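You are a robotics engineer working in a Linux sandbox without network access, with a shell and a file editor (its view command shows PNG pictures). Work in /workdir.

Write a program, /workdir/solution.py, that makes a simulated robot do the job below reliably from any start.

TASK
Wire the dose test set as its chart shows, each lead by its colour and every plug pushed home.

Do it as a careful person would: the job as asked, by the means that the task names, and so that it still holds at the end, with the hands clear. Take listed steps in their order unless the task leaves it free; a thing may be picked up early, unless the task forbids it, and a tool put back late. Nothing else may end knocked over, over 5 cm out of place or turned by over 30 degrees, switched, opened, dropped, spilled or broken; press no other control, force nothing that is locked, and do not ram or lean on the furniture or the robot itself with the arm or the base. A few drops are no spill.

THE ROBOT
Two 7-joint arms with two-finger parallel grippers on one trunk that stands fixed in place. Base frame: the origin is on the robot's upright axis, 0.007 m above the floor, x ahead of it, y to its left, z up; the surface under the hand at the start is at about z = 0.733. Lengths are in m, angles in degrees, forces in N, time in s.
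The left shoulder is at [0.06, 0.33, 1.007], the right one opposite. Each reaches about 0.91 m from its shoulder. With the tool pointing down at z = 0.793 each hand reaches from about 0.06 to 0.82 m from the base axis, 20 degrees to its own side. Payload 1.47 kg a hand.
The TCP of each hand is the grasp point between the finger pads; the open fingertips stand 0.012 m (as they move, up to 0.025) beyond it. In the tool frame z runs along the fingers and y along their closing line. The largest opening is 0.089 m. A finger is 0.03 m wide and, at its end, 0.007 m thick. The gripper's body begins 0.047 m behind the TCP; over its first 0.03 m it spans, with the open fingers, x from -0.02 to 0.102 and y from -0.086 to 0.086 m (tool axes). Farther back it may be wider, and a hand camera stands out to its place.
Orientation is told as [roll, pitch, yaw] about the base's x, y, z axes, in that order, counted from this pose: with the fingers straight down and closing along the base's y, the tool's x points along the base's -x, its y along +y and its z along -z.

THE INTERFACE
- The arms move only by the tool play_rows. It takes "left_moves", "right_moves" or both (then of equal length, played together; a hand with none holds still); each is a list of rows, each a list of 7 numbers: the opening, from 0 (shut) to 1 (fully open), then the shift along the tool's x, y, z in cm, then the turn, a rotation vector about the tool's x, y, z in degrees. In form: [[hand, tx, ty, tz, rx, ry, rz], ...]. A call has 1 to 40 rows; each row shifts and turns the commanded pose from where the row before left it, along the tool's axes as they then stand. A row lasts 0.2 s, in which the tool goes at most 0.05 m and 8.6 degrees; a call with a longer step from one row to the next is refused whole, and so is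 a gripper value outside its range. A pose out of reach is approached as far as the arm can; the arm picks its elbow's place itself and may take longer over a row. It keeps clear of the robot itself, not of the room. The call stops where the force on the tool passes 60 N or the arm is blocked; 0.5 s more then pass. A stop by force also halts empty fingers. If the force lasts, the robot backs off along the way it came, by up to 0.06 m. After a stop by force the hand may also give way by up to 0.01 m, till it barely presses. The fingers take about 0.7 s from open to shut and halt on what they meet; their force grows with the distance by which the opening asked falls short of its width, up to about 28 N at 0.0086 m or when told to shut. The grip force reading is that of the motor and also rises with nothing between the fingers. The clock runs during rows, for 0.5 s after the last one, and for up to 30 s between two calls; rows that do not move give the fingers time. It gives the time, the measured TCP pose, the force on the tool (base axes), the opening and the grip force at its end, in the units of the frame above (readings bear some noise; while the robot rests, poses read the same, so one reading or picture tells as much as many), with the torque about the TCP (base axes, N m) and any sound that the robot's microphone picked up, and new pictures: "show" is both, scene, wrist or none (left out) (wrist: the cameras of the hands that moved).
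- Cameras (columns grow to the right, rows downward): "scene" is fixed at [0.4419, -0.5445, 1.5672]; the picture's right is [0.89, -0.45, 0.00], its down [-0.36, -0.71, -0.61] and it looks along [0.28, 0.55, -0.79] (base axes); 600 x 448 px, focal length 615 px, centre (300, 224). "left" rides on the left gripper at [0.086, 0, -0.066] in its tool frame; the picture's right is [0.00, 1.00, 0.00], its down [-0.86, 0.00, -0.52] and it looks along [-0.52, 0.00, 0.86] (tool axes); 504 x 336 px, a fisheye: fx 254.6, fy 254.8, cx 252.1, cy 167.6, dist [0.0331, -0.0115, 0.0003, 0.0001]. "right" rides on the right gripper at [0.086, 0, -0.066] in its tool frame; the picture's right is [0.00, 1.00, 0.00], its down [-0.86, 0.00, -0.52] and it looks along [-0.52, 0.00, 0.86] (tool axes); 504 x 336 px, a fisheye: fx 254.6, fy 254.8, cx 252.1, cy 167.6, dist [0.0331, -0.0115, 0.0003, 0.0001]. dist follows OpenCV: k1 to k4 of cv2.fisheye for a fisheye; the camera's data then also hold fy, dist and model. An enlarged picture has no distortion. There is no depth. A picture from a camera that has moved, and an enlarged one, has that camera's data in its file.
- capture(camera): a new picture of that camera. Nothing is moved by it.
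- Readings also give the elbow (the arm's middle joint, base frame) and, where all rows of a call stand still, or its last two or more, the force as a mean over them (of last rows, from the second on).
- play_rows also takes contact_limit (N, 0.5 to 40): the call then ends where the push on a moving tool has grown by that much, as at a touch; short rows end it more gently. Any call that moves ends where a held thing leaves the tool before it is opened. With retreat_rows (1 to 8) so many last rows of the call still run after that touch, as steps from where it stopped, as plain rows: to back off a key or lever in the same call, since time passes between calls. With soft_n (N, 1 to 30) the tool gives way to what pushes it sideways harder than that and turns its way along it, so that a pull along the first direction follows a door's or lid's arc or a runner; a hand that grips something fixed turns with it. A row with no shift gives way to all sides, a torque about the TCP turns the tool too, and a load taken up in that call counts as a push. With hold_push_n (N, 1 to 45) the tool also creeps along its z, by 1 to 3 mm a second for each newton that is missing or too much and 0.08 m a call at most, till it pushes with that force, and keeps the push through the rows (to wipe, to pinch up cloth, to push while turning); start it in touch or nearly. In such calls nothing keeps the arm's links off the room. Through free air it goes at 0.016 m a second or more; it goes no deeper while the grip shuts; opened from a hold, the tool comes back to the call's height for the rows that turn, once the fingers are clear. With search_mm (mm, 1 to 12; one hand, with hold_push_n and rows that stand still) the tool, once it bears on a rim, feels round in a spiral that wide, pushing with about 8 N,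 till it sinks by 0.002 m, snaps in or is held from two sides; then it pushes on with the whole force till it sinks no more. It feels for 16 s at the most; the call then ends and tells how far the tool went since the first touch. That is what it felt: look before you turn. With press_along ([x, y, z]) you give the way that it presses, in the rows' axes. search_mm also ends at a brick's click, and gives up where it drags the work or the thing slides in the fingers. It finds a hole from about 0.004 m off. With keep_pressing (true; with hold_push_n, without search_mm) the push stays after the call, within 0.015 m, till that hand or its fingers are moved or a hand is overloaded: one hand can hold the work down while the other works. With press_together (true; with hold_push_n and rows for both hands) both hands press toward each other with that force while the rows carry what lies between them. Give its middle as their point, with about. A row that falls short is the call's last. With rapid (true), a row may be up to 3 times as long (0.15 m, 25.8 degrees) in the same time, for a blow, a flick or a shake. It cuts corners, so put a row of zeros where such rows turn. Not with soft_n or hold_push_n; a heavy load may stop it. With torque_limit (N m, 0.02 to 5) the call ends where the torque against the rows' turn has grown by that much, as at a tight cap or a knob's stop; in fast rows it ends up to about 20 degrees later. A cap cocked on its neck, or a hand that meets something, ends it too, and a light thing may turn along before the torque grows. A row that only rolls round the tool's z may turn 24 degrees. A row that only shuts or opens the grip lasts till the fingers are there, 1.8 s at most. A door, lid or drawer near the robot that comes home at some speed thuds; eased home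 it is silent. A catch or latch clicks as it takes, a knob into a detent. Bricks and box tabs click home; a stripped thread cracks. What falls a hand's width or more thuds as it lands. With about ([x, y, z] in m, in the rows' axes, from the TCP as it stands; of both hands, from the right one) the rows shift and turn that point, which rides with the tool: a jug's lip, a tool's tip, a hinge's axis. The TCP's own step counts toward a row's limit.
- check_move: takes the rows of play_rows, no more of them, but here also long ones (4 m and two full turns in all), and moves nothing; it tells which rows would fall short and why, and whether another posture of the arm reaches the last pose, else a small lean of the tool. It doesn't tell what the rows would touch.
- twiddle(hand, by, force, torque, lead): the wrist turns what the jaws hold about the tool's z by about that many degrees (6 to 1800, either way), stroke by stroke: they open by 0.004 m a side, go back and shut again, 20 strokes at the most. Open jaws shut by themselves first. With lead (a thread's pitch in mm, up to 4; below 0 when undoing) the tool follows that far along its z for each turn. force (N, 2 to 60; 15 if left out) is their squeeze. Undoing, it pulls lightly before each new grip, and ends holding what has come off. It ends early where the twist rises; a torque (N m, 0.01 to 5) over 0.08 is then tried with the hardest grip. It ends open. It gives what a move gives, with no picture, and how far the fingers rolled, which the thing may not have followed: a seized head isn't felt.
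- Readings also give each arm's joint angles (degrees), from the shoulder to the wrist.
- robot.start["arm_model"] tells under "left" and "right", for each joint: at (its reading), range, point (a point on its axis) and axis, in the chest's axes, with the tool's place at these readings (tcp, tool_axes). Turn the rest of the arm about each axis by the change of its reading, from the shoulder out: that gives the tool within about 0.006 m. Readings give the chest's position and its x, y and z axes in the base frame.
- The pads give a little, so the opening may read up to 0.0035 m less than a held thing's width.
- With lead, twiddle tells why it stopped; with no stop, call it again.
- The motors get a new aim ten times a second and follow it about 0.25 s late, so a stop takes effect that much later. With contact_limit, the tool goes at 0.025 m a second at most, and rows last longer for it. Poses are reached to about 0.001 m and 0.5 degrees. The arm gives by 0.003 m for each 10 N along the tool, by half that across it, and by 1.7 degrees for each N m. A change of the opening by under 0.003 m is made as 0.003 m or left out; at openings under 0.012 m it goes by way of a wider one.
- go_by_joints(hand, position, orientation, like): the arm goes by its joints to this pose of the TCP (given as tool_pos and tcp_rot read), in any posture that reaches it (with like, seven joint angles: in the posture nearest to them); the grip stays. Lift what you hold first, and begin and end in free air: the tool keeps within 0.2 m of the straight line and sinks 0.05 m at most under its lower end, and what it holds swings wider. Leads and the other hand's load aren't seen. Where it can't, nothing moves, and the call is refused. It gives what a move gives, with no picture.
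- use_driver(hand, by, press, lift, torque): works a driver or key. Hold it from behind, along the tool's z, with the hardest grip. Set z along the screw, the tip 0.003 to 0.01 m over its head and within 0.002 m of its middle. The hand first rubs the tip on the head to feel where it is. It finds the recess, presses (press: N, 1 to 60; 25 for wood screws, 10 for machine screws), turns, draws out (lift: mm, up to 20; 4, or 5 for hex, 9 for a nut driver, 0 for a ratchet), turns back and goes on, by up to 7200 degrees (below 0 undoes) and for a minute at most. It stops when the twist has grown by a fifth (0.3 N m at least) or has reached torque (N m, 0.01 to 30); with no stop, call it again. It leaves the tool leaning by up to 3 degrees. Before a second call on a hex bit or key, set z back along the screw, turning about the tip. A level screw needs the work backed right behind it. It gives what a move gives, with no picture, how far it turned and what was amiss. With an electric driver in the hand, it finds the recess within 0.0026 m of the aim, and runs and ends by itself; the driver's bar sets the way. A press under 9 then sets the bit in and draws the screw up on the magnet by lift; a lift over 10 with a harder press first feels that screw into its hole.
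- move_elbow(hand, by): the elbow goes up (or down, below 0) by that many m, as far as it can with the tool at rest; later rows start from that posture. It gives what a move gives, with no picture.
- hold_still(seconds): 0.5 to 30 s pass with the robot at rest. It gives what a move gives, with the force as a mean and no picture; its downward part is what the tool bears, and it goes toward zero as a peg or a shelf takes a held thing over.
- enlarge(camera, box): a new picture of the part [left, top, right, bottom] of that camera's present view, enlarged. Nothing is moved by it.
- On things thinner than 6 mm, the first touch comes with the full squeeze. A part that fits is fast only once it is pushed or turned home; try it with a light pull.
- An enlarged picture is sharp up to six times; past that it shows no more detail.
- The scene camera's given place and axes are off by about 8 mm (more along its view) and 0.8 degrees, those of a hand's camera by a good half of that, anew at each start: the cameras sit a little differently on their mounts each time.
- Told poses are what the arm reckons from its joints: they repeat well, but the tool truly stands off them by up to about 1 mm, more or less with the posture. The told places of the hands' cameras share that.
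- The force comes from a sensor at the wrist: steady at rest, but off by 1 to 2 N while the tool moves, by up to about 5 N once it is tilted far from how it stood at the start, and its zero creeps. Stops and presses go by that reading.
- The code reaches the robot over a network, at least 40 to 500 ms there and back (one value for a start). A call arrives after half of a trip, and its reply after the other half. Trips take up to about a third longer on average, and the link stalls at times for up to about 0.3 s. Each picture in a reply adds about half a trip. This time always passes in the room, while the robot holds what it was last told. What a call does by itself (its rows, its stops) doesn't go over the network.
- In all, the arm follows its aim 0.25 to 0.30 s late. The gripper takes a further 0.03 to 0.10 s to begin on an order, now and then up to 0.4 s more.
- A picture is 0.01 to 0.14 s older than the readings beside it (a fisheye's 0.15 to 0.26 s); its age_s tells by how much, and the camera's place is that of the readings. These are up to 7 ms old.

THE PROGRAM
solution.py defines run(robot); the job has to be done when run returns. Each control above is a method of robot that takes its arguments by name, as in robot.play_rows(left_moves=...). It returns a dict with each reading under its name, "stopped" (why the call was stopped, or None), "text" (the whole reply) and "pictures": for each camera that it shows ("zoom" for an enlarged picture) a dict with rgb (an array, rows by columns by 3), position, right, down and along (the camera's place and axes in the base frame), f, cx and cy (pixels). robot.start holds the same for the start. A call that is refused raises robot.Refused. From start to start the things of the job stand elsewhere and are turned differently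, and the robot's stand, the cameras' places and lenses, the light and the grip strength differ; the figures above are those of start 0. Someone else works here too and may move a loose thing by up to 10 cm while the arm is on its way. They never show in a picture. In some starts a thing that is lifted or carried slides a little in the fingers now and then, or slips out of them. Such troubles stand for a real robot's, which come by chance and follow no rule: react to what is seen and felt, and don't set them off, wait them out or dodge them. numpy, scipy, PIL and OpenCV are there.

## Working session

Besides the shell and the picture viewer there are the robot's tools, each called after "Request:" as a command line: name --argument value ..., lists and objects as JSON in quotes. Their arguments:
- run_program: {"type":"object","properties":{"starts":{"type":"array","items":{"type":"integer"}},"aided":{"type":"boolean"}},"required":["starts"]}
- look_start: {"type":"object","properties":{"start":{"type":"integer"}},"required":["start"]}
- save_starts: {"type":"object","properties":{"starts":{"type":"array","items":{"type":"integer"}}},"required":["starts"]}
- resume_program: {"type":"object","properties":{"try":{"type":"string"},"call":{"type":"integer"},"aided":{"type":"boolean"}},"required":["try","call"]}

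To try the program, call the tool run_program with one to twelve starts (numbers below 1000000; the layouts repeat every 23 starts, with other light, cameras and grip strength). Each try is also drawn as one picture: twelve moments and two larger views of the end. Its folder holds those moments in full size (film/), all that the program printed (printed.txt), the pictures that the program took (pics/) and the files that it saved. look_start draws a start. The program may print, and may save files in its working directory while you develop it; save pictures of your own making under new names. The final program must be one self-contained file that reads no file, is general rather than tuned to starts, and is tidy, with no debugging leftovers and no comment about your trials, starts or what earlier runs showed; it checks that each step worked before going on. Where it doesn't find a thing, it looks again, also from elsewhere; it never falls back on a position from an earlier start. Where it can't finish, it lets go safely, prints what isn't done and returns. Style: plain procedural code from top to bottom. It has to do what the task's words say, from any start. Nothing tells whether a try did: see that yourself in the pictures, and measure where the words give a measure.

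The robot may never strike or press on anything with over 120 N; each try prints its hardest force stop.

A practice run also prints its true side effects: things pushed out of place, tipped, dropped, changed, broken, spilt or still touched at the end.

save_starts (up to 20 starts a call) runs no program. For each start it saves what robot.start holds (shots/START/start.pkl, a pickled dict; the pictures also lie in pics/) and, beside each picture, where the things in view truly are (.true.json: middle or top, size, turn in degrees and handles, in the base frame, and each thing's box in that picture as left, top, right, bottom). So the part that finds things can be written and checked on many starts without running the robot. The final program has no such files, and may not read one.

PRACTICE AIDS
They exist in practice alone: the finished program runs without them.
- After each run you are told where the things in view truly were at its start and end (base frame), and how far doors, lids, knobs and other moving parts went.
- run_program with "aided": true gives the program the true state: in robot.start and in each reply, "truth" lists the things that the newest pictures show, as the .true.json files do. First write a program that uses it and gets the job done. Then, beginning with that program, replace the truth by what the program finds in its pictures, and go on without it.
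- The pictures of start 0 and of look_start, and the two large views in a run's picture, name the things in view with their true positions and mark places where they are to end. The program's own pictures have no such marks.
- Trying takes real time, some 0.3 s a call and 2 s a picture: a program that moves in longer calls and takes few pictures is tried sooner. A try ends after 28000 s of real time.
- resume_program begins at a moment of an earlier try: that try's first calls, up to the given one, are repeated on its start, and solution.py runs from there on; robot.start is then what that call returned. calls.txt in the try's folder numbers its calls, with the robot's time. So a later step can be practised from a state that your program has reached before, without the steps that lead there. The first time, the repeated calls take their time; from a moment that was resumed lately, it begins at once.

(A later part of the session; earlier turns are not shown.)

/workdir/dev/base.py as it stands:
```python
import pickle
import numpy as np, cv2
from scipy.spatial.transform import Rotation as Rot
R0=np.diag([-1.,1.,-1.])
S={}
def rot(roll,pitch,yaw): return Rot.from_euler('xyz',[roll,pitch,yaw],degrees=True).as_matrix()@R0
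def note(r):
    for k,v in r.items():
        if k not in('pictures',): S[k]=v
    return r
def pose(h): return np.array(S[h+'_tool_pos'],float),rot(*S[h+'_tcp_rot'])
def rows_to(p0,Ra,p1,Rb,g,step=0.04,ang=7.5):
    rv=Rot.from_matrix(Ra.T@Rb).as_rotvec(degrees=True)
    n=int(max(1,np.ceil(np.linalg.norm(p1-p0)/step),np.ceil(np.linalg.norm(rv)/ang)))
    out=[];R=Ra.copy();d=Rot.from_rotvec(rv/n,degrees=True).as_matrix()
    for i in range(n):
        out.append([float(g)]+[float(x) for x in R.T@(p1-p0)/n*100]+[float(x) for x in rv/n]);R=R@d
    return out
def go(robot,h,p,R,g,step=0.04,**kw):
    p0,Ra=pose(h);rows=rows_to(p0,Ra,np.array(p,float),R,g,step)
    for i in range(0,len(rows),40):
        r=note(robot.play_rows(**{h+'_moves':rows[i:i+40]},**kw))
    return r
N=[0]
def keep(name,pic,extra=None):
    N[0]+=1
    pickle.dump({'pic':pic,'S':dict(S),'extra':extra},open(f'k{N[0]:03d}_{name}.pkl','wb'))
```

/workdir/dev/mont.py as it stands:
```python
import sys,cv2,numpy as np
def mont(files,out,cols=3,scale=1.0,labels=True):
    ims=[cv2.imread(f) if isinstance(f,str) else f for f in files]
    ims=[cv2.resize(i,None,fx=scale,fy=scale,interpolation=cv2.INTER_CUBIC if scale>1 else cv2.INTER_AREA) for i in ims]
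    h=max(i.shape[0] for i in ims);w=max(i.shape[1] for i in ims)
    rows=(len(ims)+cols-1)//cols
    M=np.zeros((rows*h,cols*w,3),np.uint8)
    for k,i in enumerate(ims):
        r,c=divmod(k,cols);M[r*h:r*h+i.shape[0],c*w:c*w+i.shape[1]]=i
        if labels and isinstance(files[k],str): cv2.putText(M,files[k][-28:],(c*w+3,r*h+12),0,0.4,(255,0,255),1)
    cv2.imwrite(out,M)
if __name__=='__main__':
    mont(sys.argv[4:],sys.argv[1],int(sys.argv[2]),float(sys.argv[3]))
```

View /workdir/view/a.png

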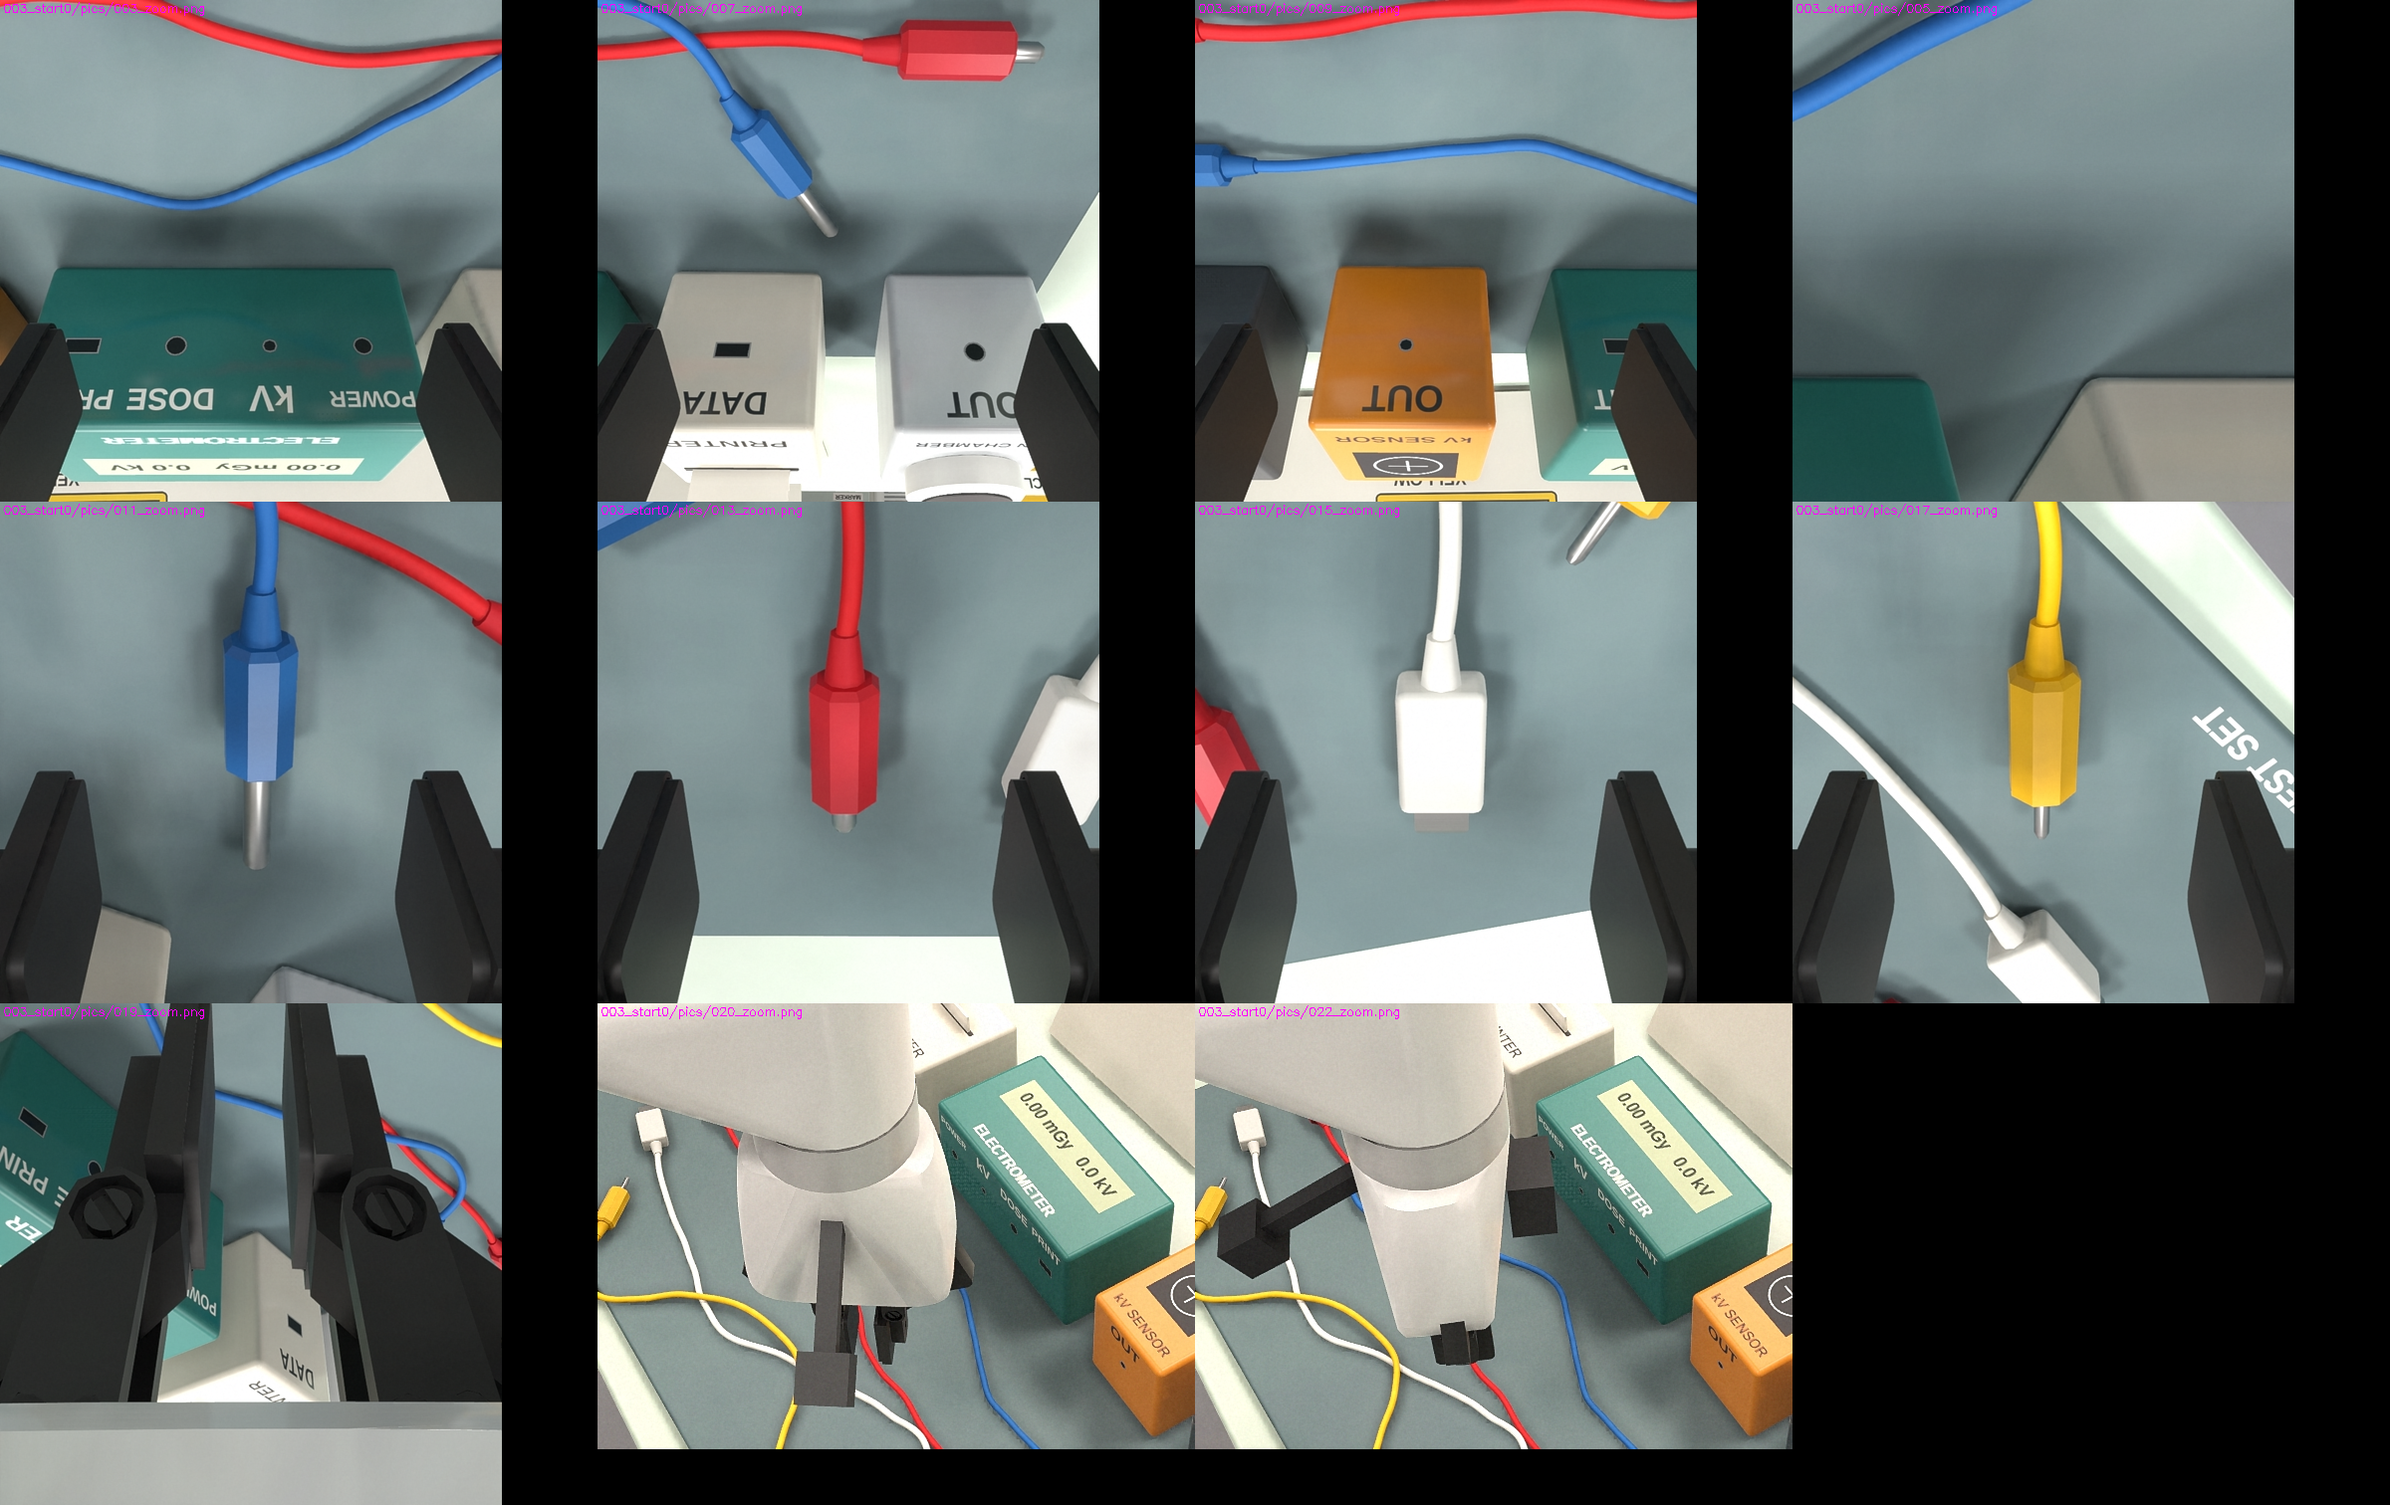

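View /workdir/view/b.png

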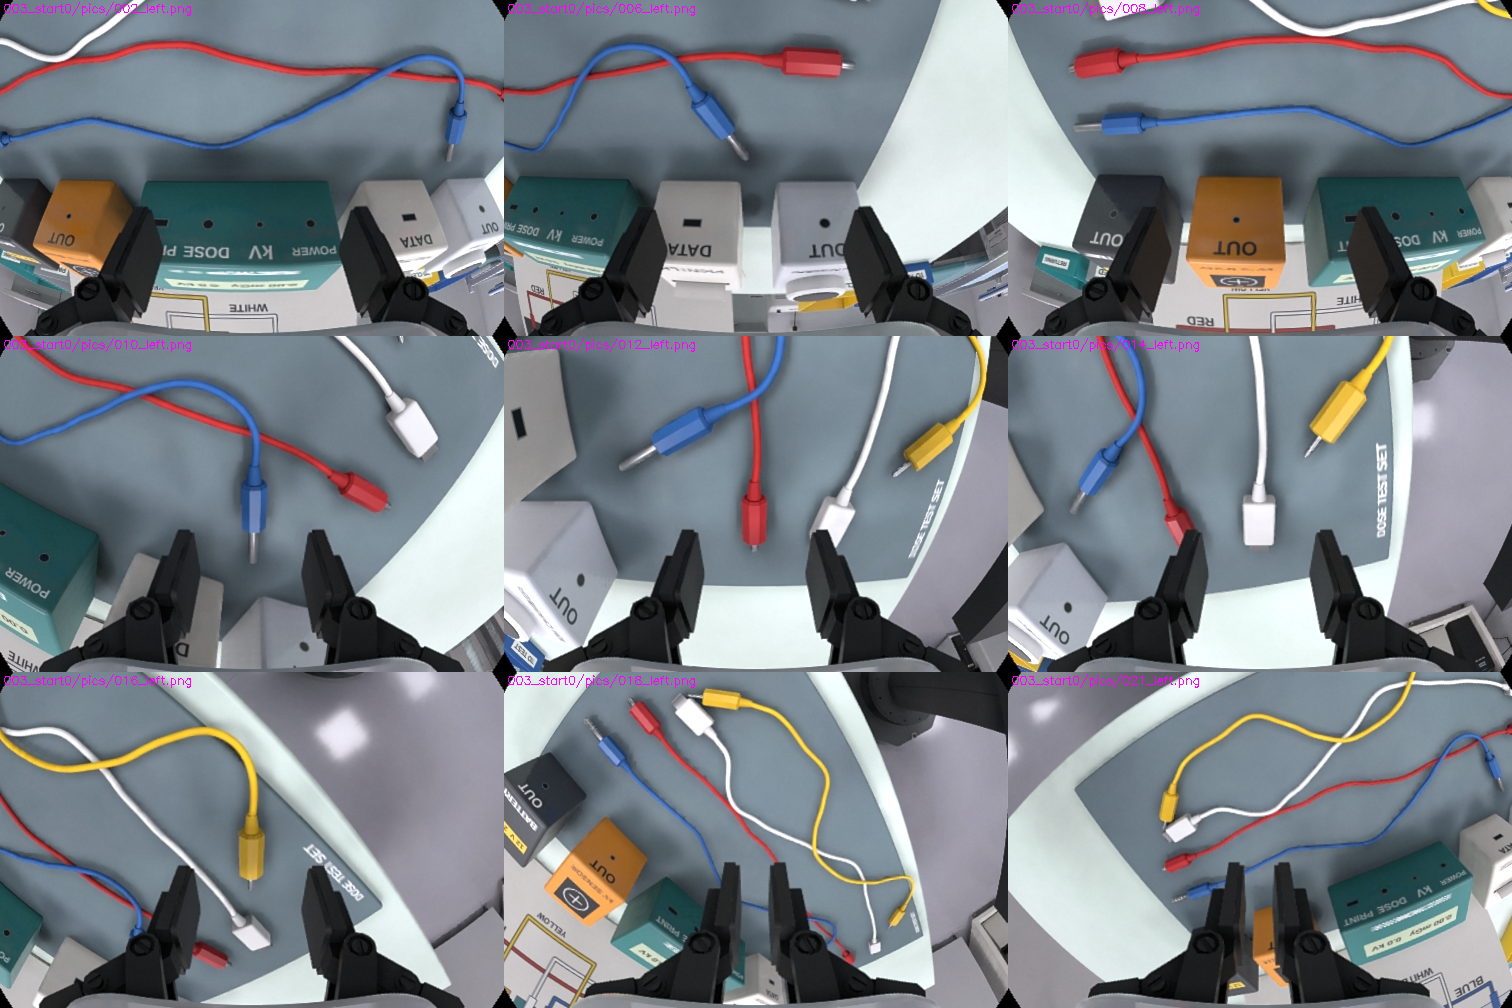

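```bash
cd /workdir; python3 - <<'E'
import pickle,sys,json
sys.path.insert(0,'dev')
from base import *
np.set_printoptions(precision=4,suppress=True,linewidth=200)
for s in range(23):
    d=pickle.load(open(f'shots/{s}/start.pkl','rb'));note(d)
    o=[]
    for h in('left','right'):
        p,R=pose(h);c=d['pictures'][h]
        a=R.T@c['along']
        o.append(f"{p} {R.T@(c['position']-p)} {np.degrees(np.arctan2(-a[0],a[2])):.1f} f{c['f']} {c['cx']} {c['cy']}")
    print(s,*o)
def ray(j,u,v):
    d=np.array(j['right'])*(u-j['cx'])/j['f']+np.array(j['down'])*(v-j['cy'])/j['f']+np.array(j['along']);return np.array(j['position']),d
c=np.array([0.609,0.009,0.741]);a=np.radians(6);A=np.array([[np.cos(a),np.sin(a),0],[-np.sin(a),np.cos(a),0],[0,0,1]])
def hit(j,u,v,ax,val):
    o,d=ray(j,u,v);o=A@(o-c);d=A@d;return o+d*(val-o[ax])/d[ax]
J=lambda n:json.load(open(f'runs/003_start0/pics/{n:03d}_zoom.json'))
x=hit(J(3),250,269,2,0)[0];print(x)
for n,u,v in[(3,84,347),(3,176,347),(3,271,347),(3,364,347),(3,250,430),(3,57,270),(3,398,270),(7,135,352),(7,379,353),(9,212,346),(9,143,268),(9,293,268),(7,76,275),(7,225,275),(7,289,277),(7,437,278)]: print(n,hit(J(n),u,v,0,x))
E
cat dev/base.py > solution.py; cat >> solution.py <<'E'
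def run(robot):
    note(robot.start)
    c=np.array([0.609,0.009,0.741]);a=np.radians(6);A=np.array([[np.cos(a),np.sin(a),0],[-np.sin(a),np.cos(a),0],[0,0,1]]).T
    cam=np.array([0.086,0,-0.066]);al=np.array([-0.52,0,0.86])
    for h,o,sg in(('left','right',1),('right','left',-1)):
        go(robot,o,[0.35,-0.4*sg,1.0],rot(0,0,0),1)
        for u,dist,roll,pitch,yaw in[(0,.18,0,-25,0),(0,.18,0,-25,-35*sg),(0,.18,0,-25,25*sg),(0,.22,0,-45,0),(0,.2,0,-10,0),(0,.2,20,-30,0),(0,.2,-20,-30,0),(0.1*sg,.18,0,-25,0),(0.2*sg,.18,0,-25,0),(0.2*sg,.18,0,-25,30),(0.2*sg,.18,0,-25,-30),(-0.1*sg,.2,0,-30,-15*sg)]:
            R=rot(roll,pitch,yaw+6);t=c+A@[0.1,u,0.04]
            p=t-R@al*dist-R@cam
            r=go(robot,h,p,R,1)
            note(robot.hold_still(seconds=0.5))
            print(np.round(pose(h)[0]-p,4),r['stopped'])
            r=robot.enlarge(camera=h,box=[132,48,372,288]); keep(h,r['pictures']['zoom'])
        go(robot,h,[0.45,0.2*sg,1.0],rot(0,0,0),1)
    go(robot,'left',[0.55,0.08,0.95],rot(0,0,90),0.3)
    R=rot(0,-55,90)
    go(robot,'right',np.array([0.55,0.08,0.99])-R@al*0.3-R@cam,R,1)
    for yaw,g in((90,0.3),(90,0.16),(0,0.3)):
        go(robot,'left',[0.55,0.08,0.95],rot(0,0,yaw),g);note(robot.hold_still(seconds=0.5))
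        r=robot.enlarge(camera='right',box=[152,68,352,268]); keep('grip',r['pictures']['zoom'])
E
```

```text
0 [0.4309 0.1697 1.0665] [ 0.0863 -0.0009 -0.0662] 31.2 f254.6 252.1 167.6 [ 0.4225 -0.1903  1.0075] [ 0.0861  0.0008 -0.0659] 31.1 f254.6 252.1 167.6
1 [0.3724 0.1208 1.0798] [ 0.0864 -0.0006 -0.0658] 31.1 f254.6 252.1 167.6 [ 0.4571 -0.239   1.0198] [ 0.086   0.0009 -0.0661] 31.1 f254.6 252.1 167.6
2 [0.4455 0.1254 1.0328] [ 0.0866 -0.0009 -0.0659] 31.1 f254.6 252.1 167.6 [ 0.4021 -0.2295  1.0848] [ 0.0858  0.0007 -0.066 ] 31.1 f254.6 252.1 167.6
3 [0.3863 0.0629 1.1042] [ 0.0862 -0.0007 -0.0661] 31.1 f254.6 252.1 167.6 [ 0.4044 -0.2243  1.1015] [ 0.0858  0.0006 -0.0662] 31.1 f254.6 252.1 167.6
4 [0.3847 0.07   1.0885] [ 0.0864 -0.0007 -0.0658] 31.2 f254.6 252.1 167.6 [ 0.377  -0.2696  1.1053] [ 0.086   0.0006 -0.0662] 31.1 f254.6 252.1 167.6
5 [0.384  0.2584 1.1142] [ 0.0864 -0.0008 -0.066 ] 31.1 f254.6 252.1 167.6 [ 0.3709 -0.1266  1.0986] [ 0.086   0.001  -0.0663] 31.1 f254.6 252.1 167.6
6 [0.4119 0.2116 1.114 ] [ 0.0867 -0.0007 -0.0658] 31.1 f254.6 252.1 167.6 [ 0.4433 -0.1322  1.0191] [ 0.0861  0.0006 -0.0662] 31.2 f254.6 252.1 167.6
7 [0.4204 0.1931 1.0538] [ 0.0864 -0.0007 -0.0661] 31.3 f254.6 252.1 167.6 [ 0.4858 -0.2717  1.0246] [ 0.0859  0.0008 -0.0663] 31.2 f254.6 252.1 167.6
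8 [0.4187 0.1967 1.0228] [ 0.0863 -0.0007 -0.0661] 31.1 f254.6 252.1 167.6 [ 0.4321 -0.1653  1.0688] [ 0.0859  0.0006 -0.0661] 31.2 f254.6 252.1 167.6
9 [0.4235 0.3253 1.0241] [ 0.0861 -0.001  -0.0663] 31.1 f254.6 252.1 167.6 [ 0.3865 -0.0623  1.0792] [ 0.0858  0.0008 -0.0664] 31.1 f254.6 252.1 167.6
10 [0.4106 0.2134 1.0476] [ 0.0864 -0.0009 -0.0661] 31.0 f254.6 252.1 167.6 [ 0.3712 -0.1238  1.1116] [ 0.0857  0.0006 -0.0662] 31.1 f254.6 252.1 167.6
11 [0.4292 0.2574 1.0155] [ 0.0863 -0.001  -0.0661] 31.0 f254.6 252.1 167.6 [ 0.4532 -0.0927  1.0043] [ 0.0859  0.0007 -0.0662] 31.1 f254.6 252.1 167.6
12 [0.4348 0.2854 1.0251] [ 0.0864 -0.0007 -0.0661] 31.2 f254.6 252.1 167.6 [ 0.4303 -0.1708  1.0124] [ 0.0858  0.0009 -0.0663] 31.2 f254.6 252.1 167.6
13 [0.355  0.1646 1.0986] [ 0.0854 -0.0009 -0.0645] 31.0 f254.6 252.1 167.6 [ 0.3556 -0.1637  1.104 ] [ 0.0858  0.0008 -0.0661] 31.0 f254.6 252.1 167.6
14 [0.4141 0.2071 1.0735] [ 0.0863 -0.0009 -0.0662] 31.1 f254.6 252.1 167.6 [ 0.3667 -0.1369  1.0869] [ 0.086   0.0008 -0.0665] 31.1 f254.6 252.1 167.6
15 [0.4952 0.0858 1.0346] [ 0.0872 -0.0013 -0.0655] 31.2 f254.6 252.1 167.6 [ 0.4286 -0.3356  1.0438] [ 0.0858  0.0008 -0.0666] 31.1 f254.6 252.1 167.6
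16 [0.3716 0.2764 1.0854] [ 0.0864 -0.0005 -0.0663] 31.1 f254.6 252.1 167.6 [ 0.4474 -0.118   1.0567] [ 0.0857  0.0009 -0.0665] 31.1 f254.6 252.1 167.6
17 [0.4471 0.118  1.0503] [ 0.0849 -0.0008 -0.0641] 31.0 f254.6 252.1 167.6 [ 0.4295 -0.1721  1.0274] [ 0.086   0.0008 -0.0664] 31.1 f254.6 252.1 167.6
18 [0.4197 0.195  1.103 ] [ 0.0882 -0.0007 -0.0649] 31.1 f254.6 252.1 167.6 [ 0.3741 -0.1168  1.0895] [ 0.0859  0.0008 -0.0666] 31.0 f254.6 252.1 167.6
19 [0.4277 0.1769 1.0129] [ 0.0861 -0.0008 -0.0661] 31.2 f254.6 252.1 167.6 [ 0.4064 -0.222   1.0763] [ 0.086   0.0007 -0.0661] 31.2 f254.6 252.1 167.6
20 [0.3686 0.1328 1.1167] [ 0.0866 -0.0009 -0.0661] 31.2 f254.6 252.1 167.6 [ 0.4245 -0.185   1.0337] [ 0.0857  0.0008 -0.0659] 31.2 f254.6 252.1 167.6
21 [0.4599 0.2708 1.027 ] [ 0.0862 -0.0008 -0.066 ] 31.1 f254.6 252.1 167.6 [ 0.4324 -0.1647  1.0496] [ 0.0856  0.0007 -0.0665] 31.1 f254.6 252.1 167.6
22 [0.4514 0.1023 1.0311] [ 0.0865 -0.0008 -0.066 ] 31.2 f254.6 252.1 167.6 [ 0.4211 -0.3284  1.015 ] [ 0.0862  0.0008 -0.0661] 31.2 f254.6 252.1 167.6
0.07276262002026337
3 [ 0.0728 -0.0572  0.0383]
3 [ 0.0728 -0.0207  0.0384]
3 [0.0728 0.017  0.0385]
3 [0.0728 0.0538 0.0386]
3 [0.0728 0.0087 0.0705]
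3 [ 0.0728 -0.0782  0.0003]
3 [0.0728 0.075  0.0008]
7 [0.0728 0.1436 0.0387]
7 [0.0728 0.2413 0.0388]
9 [ 0.0728 -0.1462  0.038 ]
9 [ 0.0728 -0.1796 -0.0006]
9 [ 0.0728 -0.1119 -0.0009]
7 [0.0728 0.1107 0.0009]
7 [0.0728 0.1781 0.0006]
7 [0.0728 0.2071 0.0016]
7 [0.0728 0.2739 0.0018]
```

Request:
run_program --starts '[0]' --aided true

```text
start 0: the program ran to its end; ended at 126 s after 87 calls; force stops 0; side effects: none; picture: runs/004_start0/film.png
truly, at the start (base frame, m): blue test lead middle [0.61, -0.001, 0.745]; blue plug middle [0.603, 0.179, 0.748], turned -58.0 degrees; blue plug middle [0.644, -0.219, 0.748], turned -174.0 degrees; red test lead middle [0.575, 0.005, 0.744]; red plug middle [0.553, 0.223, 0.748], turned 6.0 degrees; red plug middle [0.596, -0.213, 0.748], turned -174.0 degrees; white test lead middle [0.523, 0.014, 0.744]; white plug middle [0.505, 0.222, 0.747], turned -9.0 degrees; white plug middle [0.558, -0.187, 0.747], turned -169.0 degrees; yellow test lead middle [0.485, -0.004, 0.746]; yellow plug middle [0.459, 0.166, 0.748], turned -40.0 degrees; yellow plug middle [0.533, -0.189, 0.748], turned -131.0 degrees; dose test set middle [0.609, 0.009, 0.782], turned -84.0 degrees
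truly, at the end (base frame, m): blue test lead middle [0.61, -0.001, 0.745]; blue plug middle [0.603, 0.179, 0.748], turned -58.0 degrees; blue plug middle [0.644, -0.219, 0.748], turned -174.0 degrees; red test lead middle [0.575, 0.005, 0.744]; red plug middle [0.553, 0.223, 0.748], turned 6.0 degrees; red plug middle [0.596, -0.213, 0.748], turned -174.0 degrees; white test lead middle [0.523, 0.014, 0.744]; white plug middle [0.505, 0.222, 0.747], turned -9.0 degrees; white plug middle [0.558, -0.187, 0.747], turned -169.0 degrees; yellow test lead middle [0.485, -0.004, 0.746]; yellow plug middle [0.459, 0.166, 0.748], turned -40.0 degrees; yellow plug middle [0.533, -0.189, 0.748], turned -131.0 degrees; dose test set middle [0.609, 0.009, 0.782], turned -84.0 degrees; wiring chart middle [0.95, -0.017, 0.876], turned -80.0 degrees
[0.0003 0.0003 0.0009] None
[-0.0003 -0.0004 -0.0006] None
[ 0.     -0.0004  0.0001] None
[ 0.0006 -0.0001  0.0001] None
[-0.0005 -0.0007  0.0004] None
[ 0.0004  0.0013 -0.0004] None
[ 0.0004 -0.001  -0.0001] None
[-0.0004  0.0002  0.    ] None
[-0.0005 -0.0003  0.0003] None
[-0.      0.0009  0.0001] None
[-0.0002  0.0005 -0.0001] None
[0.0018 0.0004 0.0006] None
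[-0.0012 -0.0005 -0.0009] None
[-0.0002  0.0015 -0.0003] None
[ 0.0013 -0.0014  0.0001] None
[-0.0005  0.0009  0.0003] None
[ 0.0001 -0.0001  0.0001] None
[-0.0003  0.     -0.0002] None
[0.0001 0.0004 0.0006] None
[-0.0011  0.0015 -0.0004] None
[ 0.0008 -0.0002  0.0002] None
[ 0.0001 -0.0002 -0.0007] None
[-0.0002 -0.0007  0.0001] None
[ 0.0004 -0.0001 -0.0006] None
```

```bash
cd /workdir; P=runs/004_start0/pics; python3 dev/mont.py view/a.png 6 0.6 $(ls $P/*zoom.png | head -24);python3 dev/mont.py view/b.png 3 1.3 $(ls $P/*zoom.png | tail -3)
```

```text
(no output)
```

View /workdir/view/a.png

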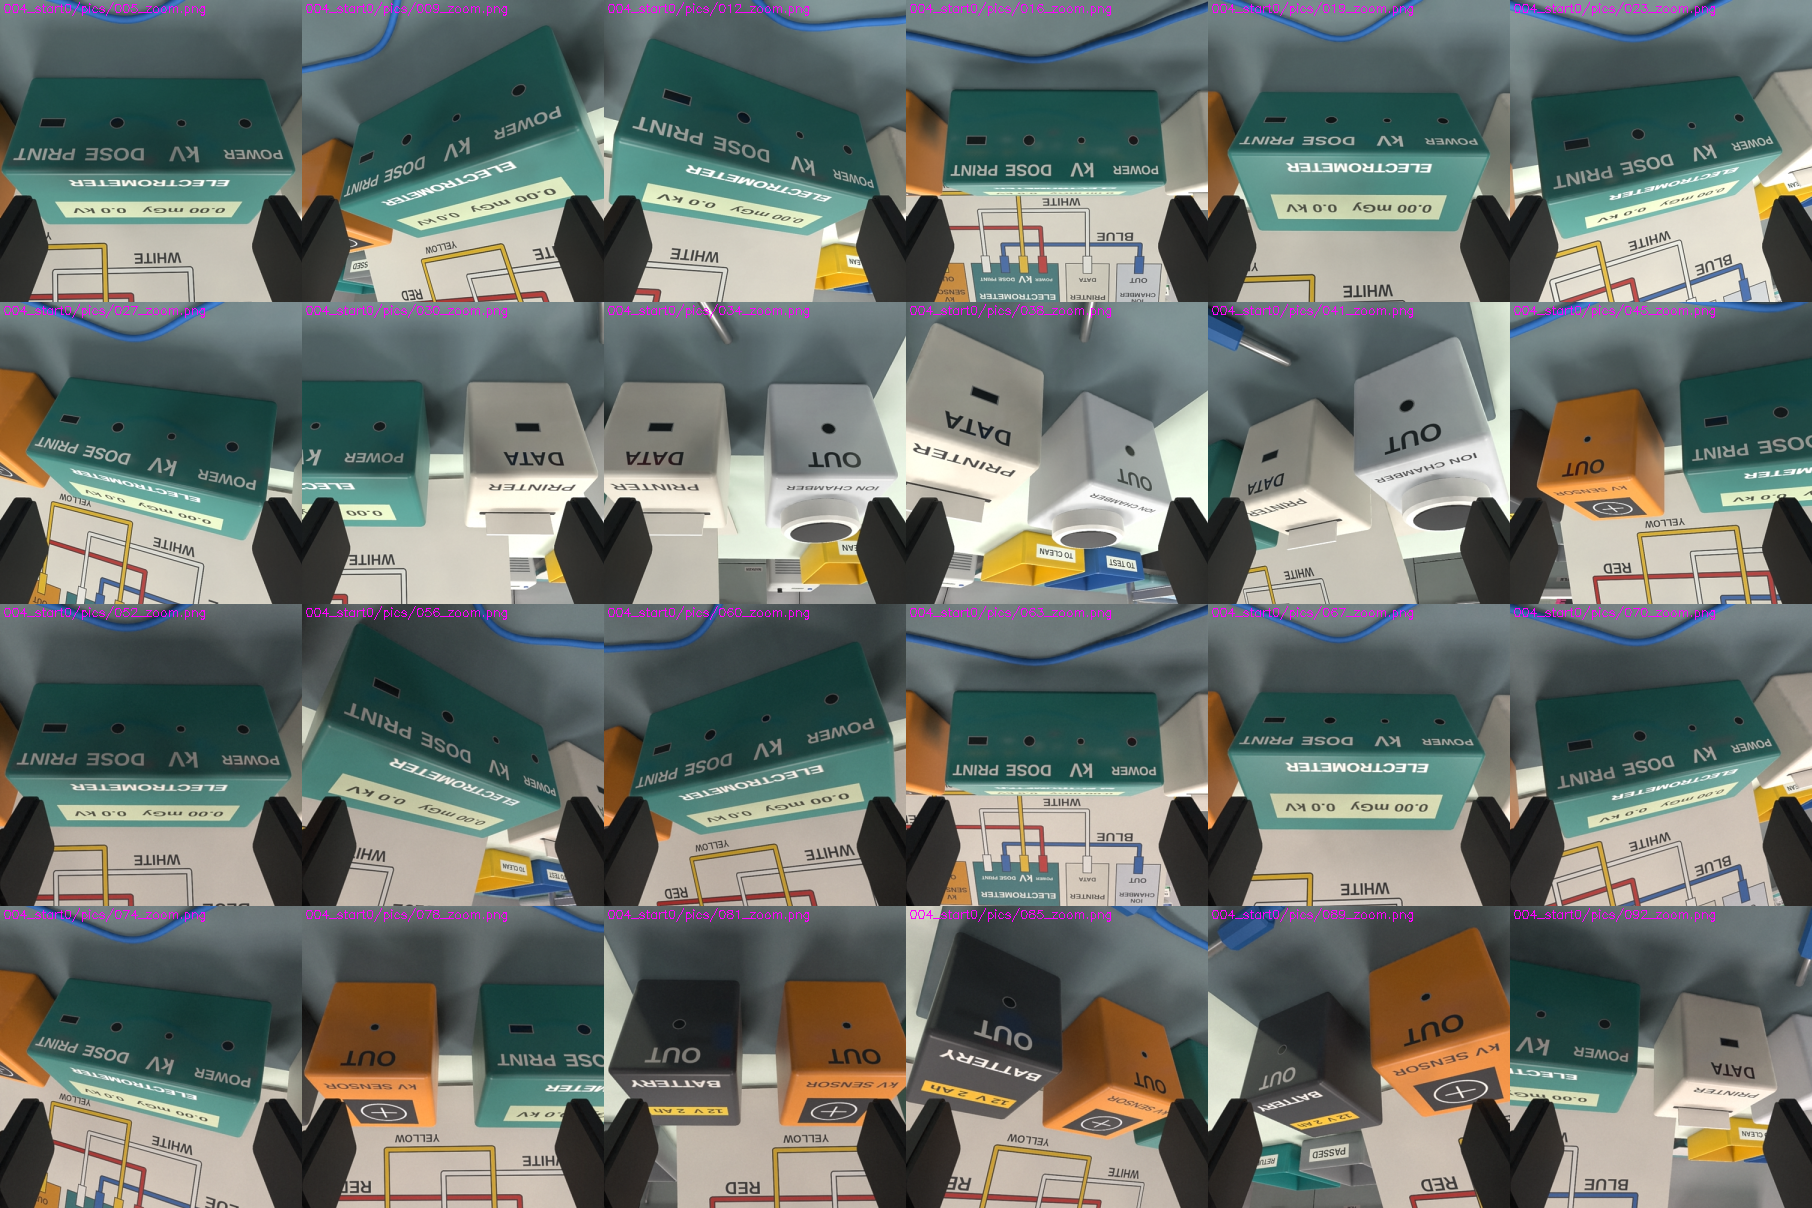

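View /workdir/view/b.png

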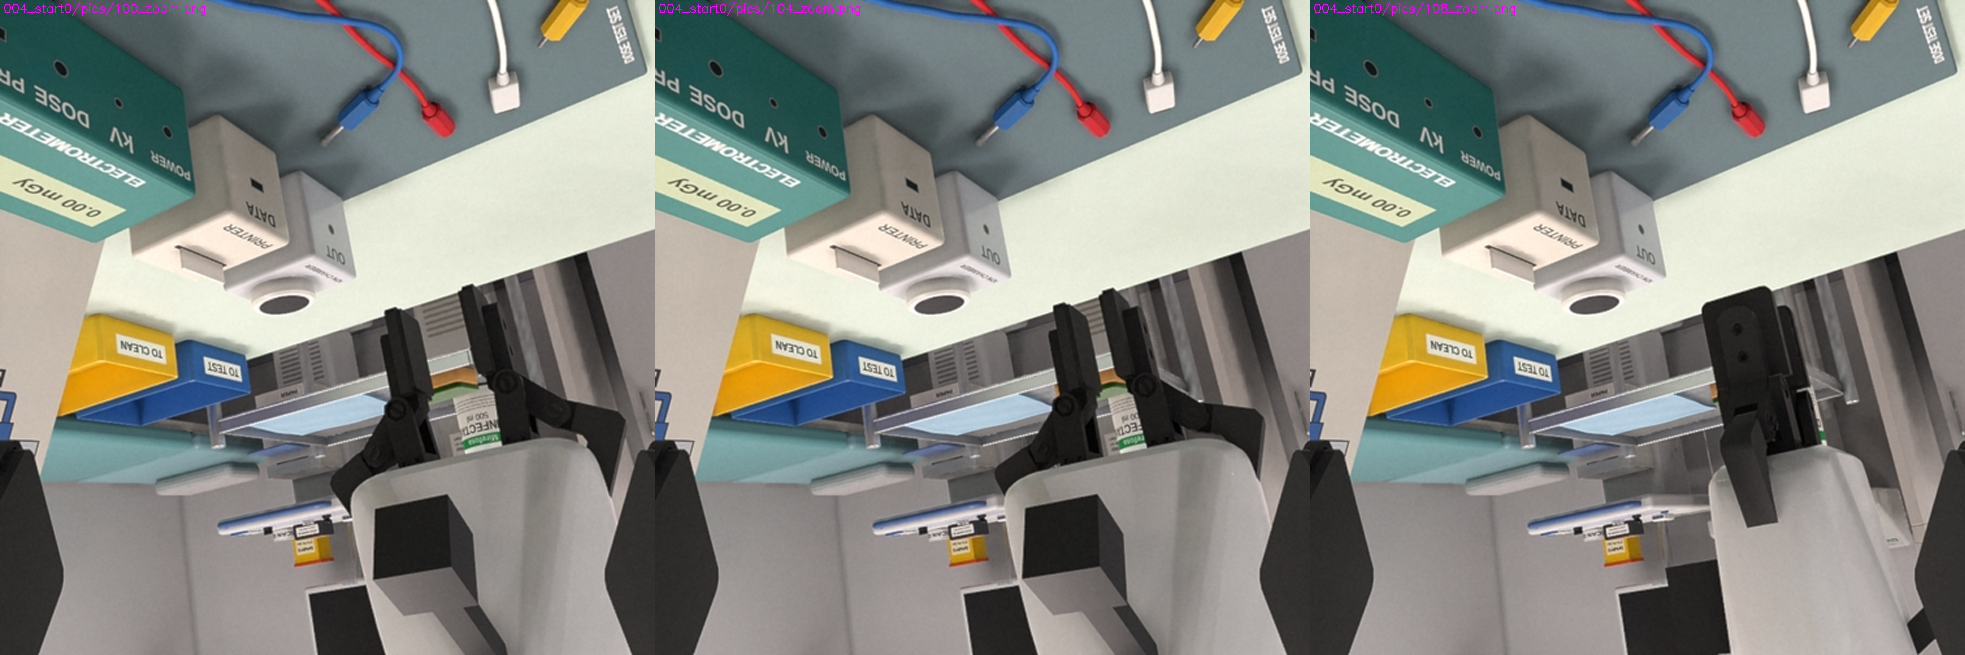

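```bash
cd /workdir; cat > dev/ba0.py <<'E'
import pickle,sys,json,glob
sys.path.insert(0,'dev')
from base import *
from mont import mont
from scipy.optimize import least_squares
np.set_printoptions(precision=4,suppress=True,linewidth=200)
c=np.array([0.609,0.009,0.741]);a=np.radians(6);A=np.array([[np.cos(a),np.sin(a),0],[-np.sin(a),np.cos(a),0],[0,0,1]]).T
def camR(p):
    M=np.array([p['right'],p['down'],p['along']]).T;u,_,v=np.linalg.svd(M);return u@v
def proj(p,X,e=np.zeros(7)):
    R=camR(p);o=p['position']+R@e[:3];R=R@Rot.from_rotvec(e[3:6]).as_matrix()
    q=(X-o)@R;return q[...,:2]/q[...,2:]*p['f']*(1+e[6])+[p['cx'],p['cy']]
def rect(p,o,ex,ey,nx,ny,e=np.zeros(7)):
    X=o+np.arange(-nx,nx+1)[None,:,None]*ex+np.arange(-ny,ny+1)[:,None,None]*ey
    uv=proj(p,X,e).astype(np.float32);return cv2.remap(p['rgb'],uv[...,0],uv[...,1],cv2.INTER_CUBIC),uv
U=[0.2413,0.1445,0.0555,0.0185,-0.0185,-0.0555,-0.1445,-0.2413];K='bwrybwyr'
def templ(k,res):
    x,y=np.meshgrid(np.arange(-50,51)*res,np.arange(-30,31)*res)
    d=np.maximum(abs(x)-.0064,abs(y)-.0027) if k=='w' else np.hypot(x,y)-{'b':.0036,'r':.0031,'y':.0021}[k]
    ins=np.clip(.5-d/res,0,1);ring=np.clip(.5-(d-.0008)/res,0,1)-ins
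    ins=ins-np.clip(.5-(d+.0015)/res,0,1)
    return (ring/ring.sum()-ins/ins.sum()).astype(np.float32)
if __name__=='__main__':
  for h in('left','right'):
    obs=[];tiles=[]
    for n,f in enumerate(sorted(glob.glob(f'runs/004_start0/k*_{h}.pkl'))):
        p=pickle.load(open(f,'rb'))['pic']
        for i,(u,k) in enumerate(zip(U,K)):
            o=c+A@[0.073,u,0.0385];q=proj(p,o)
            if not(25<q[0]<480 and 25<q[1]<480):continue
            im,uv=rect(p,o,-A[:,1]*2e-4,-A[:,2]*2e-4,110,80)
            g=np.log(im.astype(np.float32).mean(2)+10);r=cv2.filter2D(g,-1,templ(k,2e-4));r[:35]=0;r[-35:]=0;r[:,:55]=0;r[:,-55:]=0
            y,x=np.unravel_index(r.argmax(),r.shape)
            dx=(r[y,x-1]-r[y,x+1])/2/(r[y,x-1]+r[y,x+1]-2*r[y,x]);dy=(r[y-1,x]-r[y+1,x])/2/(r[y-1,x]+r[y+1,x]-2*r[y,x])
            X=o-A[:,1]*2e-4*(x+dx-110)-A[:,2]*2e-4*(y+dy-80)
            obs.append((p,i,proj(p,X),n))
            if n in(0,1,8,9): tiles.append(np.clip(rect(p,X,-A[:,1]*1e-4,-A[:,2]*1e-4,100,60)[0][...,::-1]*1.6,0,255).astype(np.uint8))
    mont(tiles,f'view/{h}.png',4,2)
    for usef in(0,1):
        def res(z):
            e=z[:7].copy();e[6]*=usef
            return np.concatenate([proj(p,z[7:].reshape(-1,3)[i],e)-q for p,i,q,n in obs]+[(z-z0)*.1])
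        z0=np.r_[np.zeros(7),np.concatenate([c+A@[0.073,u,0.0385] for u in U])]
        s=least_squares(res,z0,loss='soft_l1',x_scale=1e-3)
        print(h,s.x[:3]*1000,np.degrees(s.x[3:6]),s.x[6]);print(((s.x[7:].reshape(-1,3)-c)@A*1000).T)
        r=s.fun[:2*len(obs)].reshape(-1,2);print('rms',r.std())
        if not usef:
            np.save(f'dev/cal0_{h}.npy',s.x);print([(o[3],o[1],*np.round(x,1).tolist()) for o,x in zip(obs,r)])
E
python3 dev/ba0.py; python3 dev/mont.py view/a.png 1 1 view/left.png view/right.png
```

```text
left [ 0.259   3.9914 -3.7126] [ 0.0262  0.5626 -0.1526] -1.4716579880448347e-19
[[  76.2858   76.1817   75.2677   75.1894   75.0419   75.1293   75.0277   73.    ]
 [ 244.5001  144.6849   57.0172   19.1014  -18.8058  -56.798  -144.9745 -241.3   ]
 [  42.1413   41.8714   42.3057   42.2018   42.1295   42.0155   41.8245   38.5   ]]
rms 0.2613408406882732
[(0, 2, -0.5, -0.4), (0, 3, -0.6, -0.4), (0, 4, -0.8, -0.5), (0, 5, -0.9, -0.4), (1, 2, 0.3, -0.0), (1, 3, 0.2, 0.0), (1, 4, 0.2, 0.0), (1, 5, 0.1, 0.0), (2, 2, 0.1, 0.4), (2, 3, 0.1, 0.5), (2, 4, 0.1, 0.5), (2, 5, 0.0, 0.6), (3, 2, 0.1, 0.3), (3, 3, 0.2, 0.2), (3, 4, 0.2, -0.0), (3, 5, 0.2, -0.2), (4, 2, -0.2, -0.2), (4, 3, -0.1, -0.0), (4, 4, -0.1, 0.1), (4, 5, -0.1, 0.2), (5, 2, 0.0, 0.0), (5, 3, 0.1, -0.0), (5, 4, 0.1, -0.0), (5, 5, 0.1, -0.1), (6, 2, 0.1, -0.1), (6, 3, 0.1, -0.1), (6, 4, 0.1, -0.1), (6, 5, 0.1, -0.2), (7, 1, -0.4, -0.0), (7, 2, -0.1, -0.0), (8, 0, 0.2, -0.2), (8, 1, 0.2, -0.1), (9, 0, -0.1, -0.2), (9, 1, 0.3, -0.1), (10, 0, -0.0, 0.3), (10, 1, -0.1, 0.4), (11, 4, 0.0, 0.0), (11, 5, 0.2, -0.1), (11, 6, -0.0, -0.0)]
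left [ 0.2574  3.9019 -3.1782] [ 0.0024  0.5645 -0.1514] -0.003352287748670826
[[  76.2569   76.1437   75.2249   75.1744   75.0231   75.0802   75.0068   73.    ]
 [ 244.5004  144.6866   57.0218   19.1068  -18.8105  -56.7993 -144.9956 -241.3   ]
 [  42.1396   41.8764   42.3152   42.1889   42.1185   42.0265   41.8153   38.5   ]]
rms 0.2611966934404481
right [-3.716   3.1292 -7.0571] [-0.5343  0.7533 -0.1728] 1.630411707834385e-19
[[  73.       75.9035   75.3505   75.1546   74.8177   74.6623   73.0198   72.6776]
 [ 241.3     142.7964   54.8522   16.8686  -21.1037  -59.045  -146.6254 -246.2869]
 [  38.5      41.2215   41.4058   41.3353   41.3805   41.3197   41.6795   41.4086]]
rms 0.3766528761258154
[(0, 2, 0.3, -1.1), (0, 3, 0.5, -1.1), (0, 4, 0.5, -1.1), (0, 5, 0.6, -1.2), (1, 2, -0.4, -0.0), (1, 3, -0.4, 0.1), (1, 4, -0.3, 0.2), (1, 5, -0.1, 0.1), (2, 2, -0.0, 0.5), (2, 3, 0.0, 0.4), (2, 4, -0.2, 0.4), (2, 5, -0.3, 0.2), (3, 2, 0.3, 0.5), (3, 3, 0.5, 0.3), (3, 4, 0.4, 0.4), (3, 5, 0.5, 0.2), (4, 2, -0.0, -0.2), (4, 3, 0.0, -0.0), (4, 4, -0.1, 0.1), (4, 5, -0.2, 0.0), (5, 2, -0.2, -0.2), (5, 3, -0.2, -0.2), (5, 4, -0.2, -0.0), (5, 5, -0.1, -0.1), (6, 2, 0.1, -0.1), (6, 3, 0.1, -0.2), (6, 4, -0.1, -0.1), (6, 5, -0.2, -0.3), (7, 5, -0.2, 0.7), (7, 6, 0.2, -0.3), (8, 6, 0.3, 0.2), (8, 7, 0.5, 0.2), (9, 6, -0.1, -0.2), (9, 7, -0.1, -0.3), (10, 6, -0.2, 0.3), (10, 7, -0.2, 0.1), (11, 1, 0.0, -0.0), (11, 2, -0.1, 0.4), (11, 3, -0.4, 0.3)]
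right [-3.6846  2.9212 -5.8891] [-0.5928  0.7494 -0.176 ] -0.007237475593297935
[[  73.       75.8598   75.2433   75.1138   74.7832   74.5661   72.9461   72.6112]
 [ 241.3     142.8463   54.8564   16.88    -21.115   -59.0515 -146.6249 -246.2813]
 [  38.5      41.1992   41.4272   41.3078   41.3507   41.3408   41.6769   41.405 ]]
rms 0.3745783961873017
```

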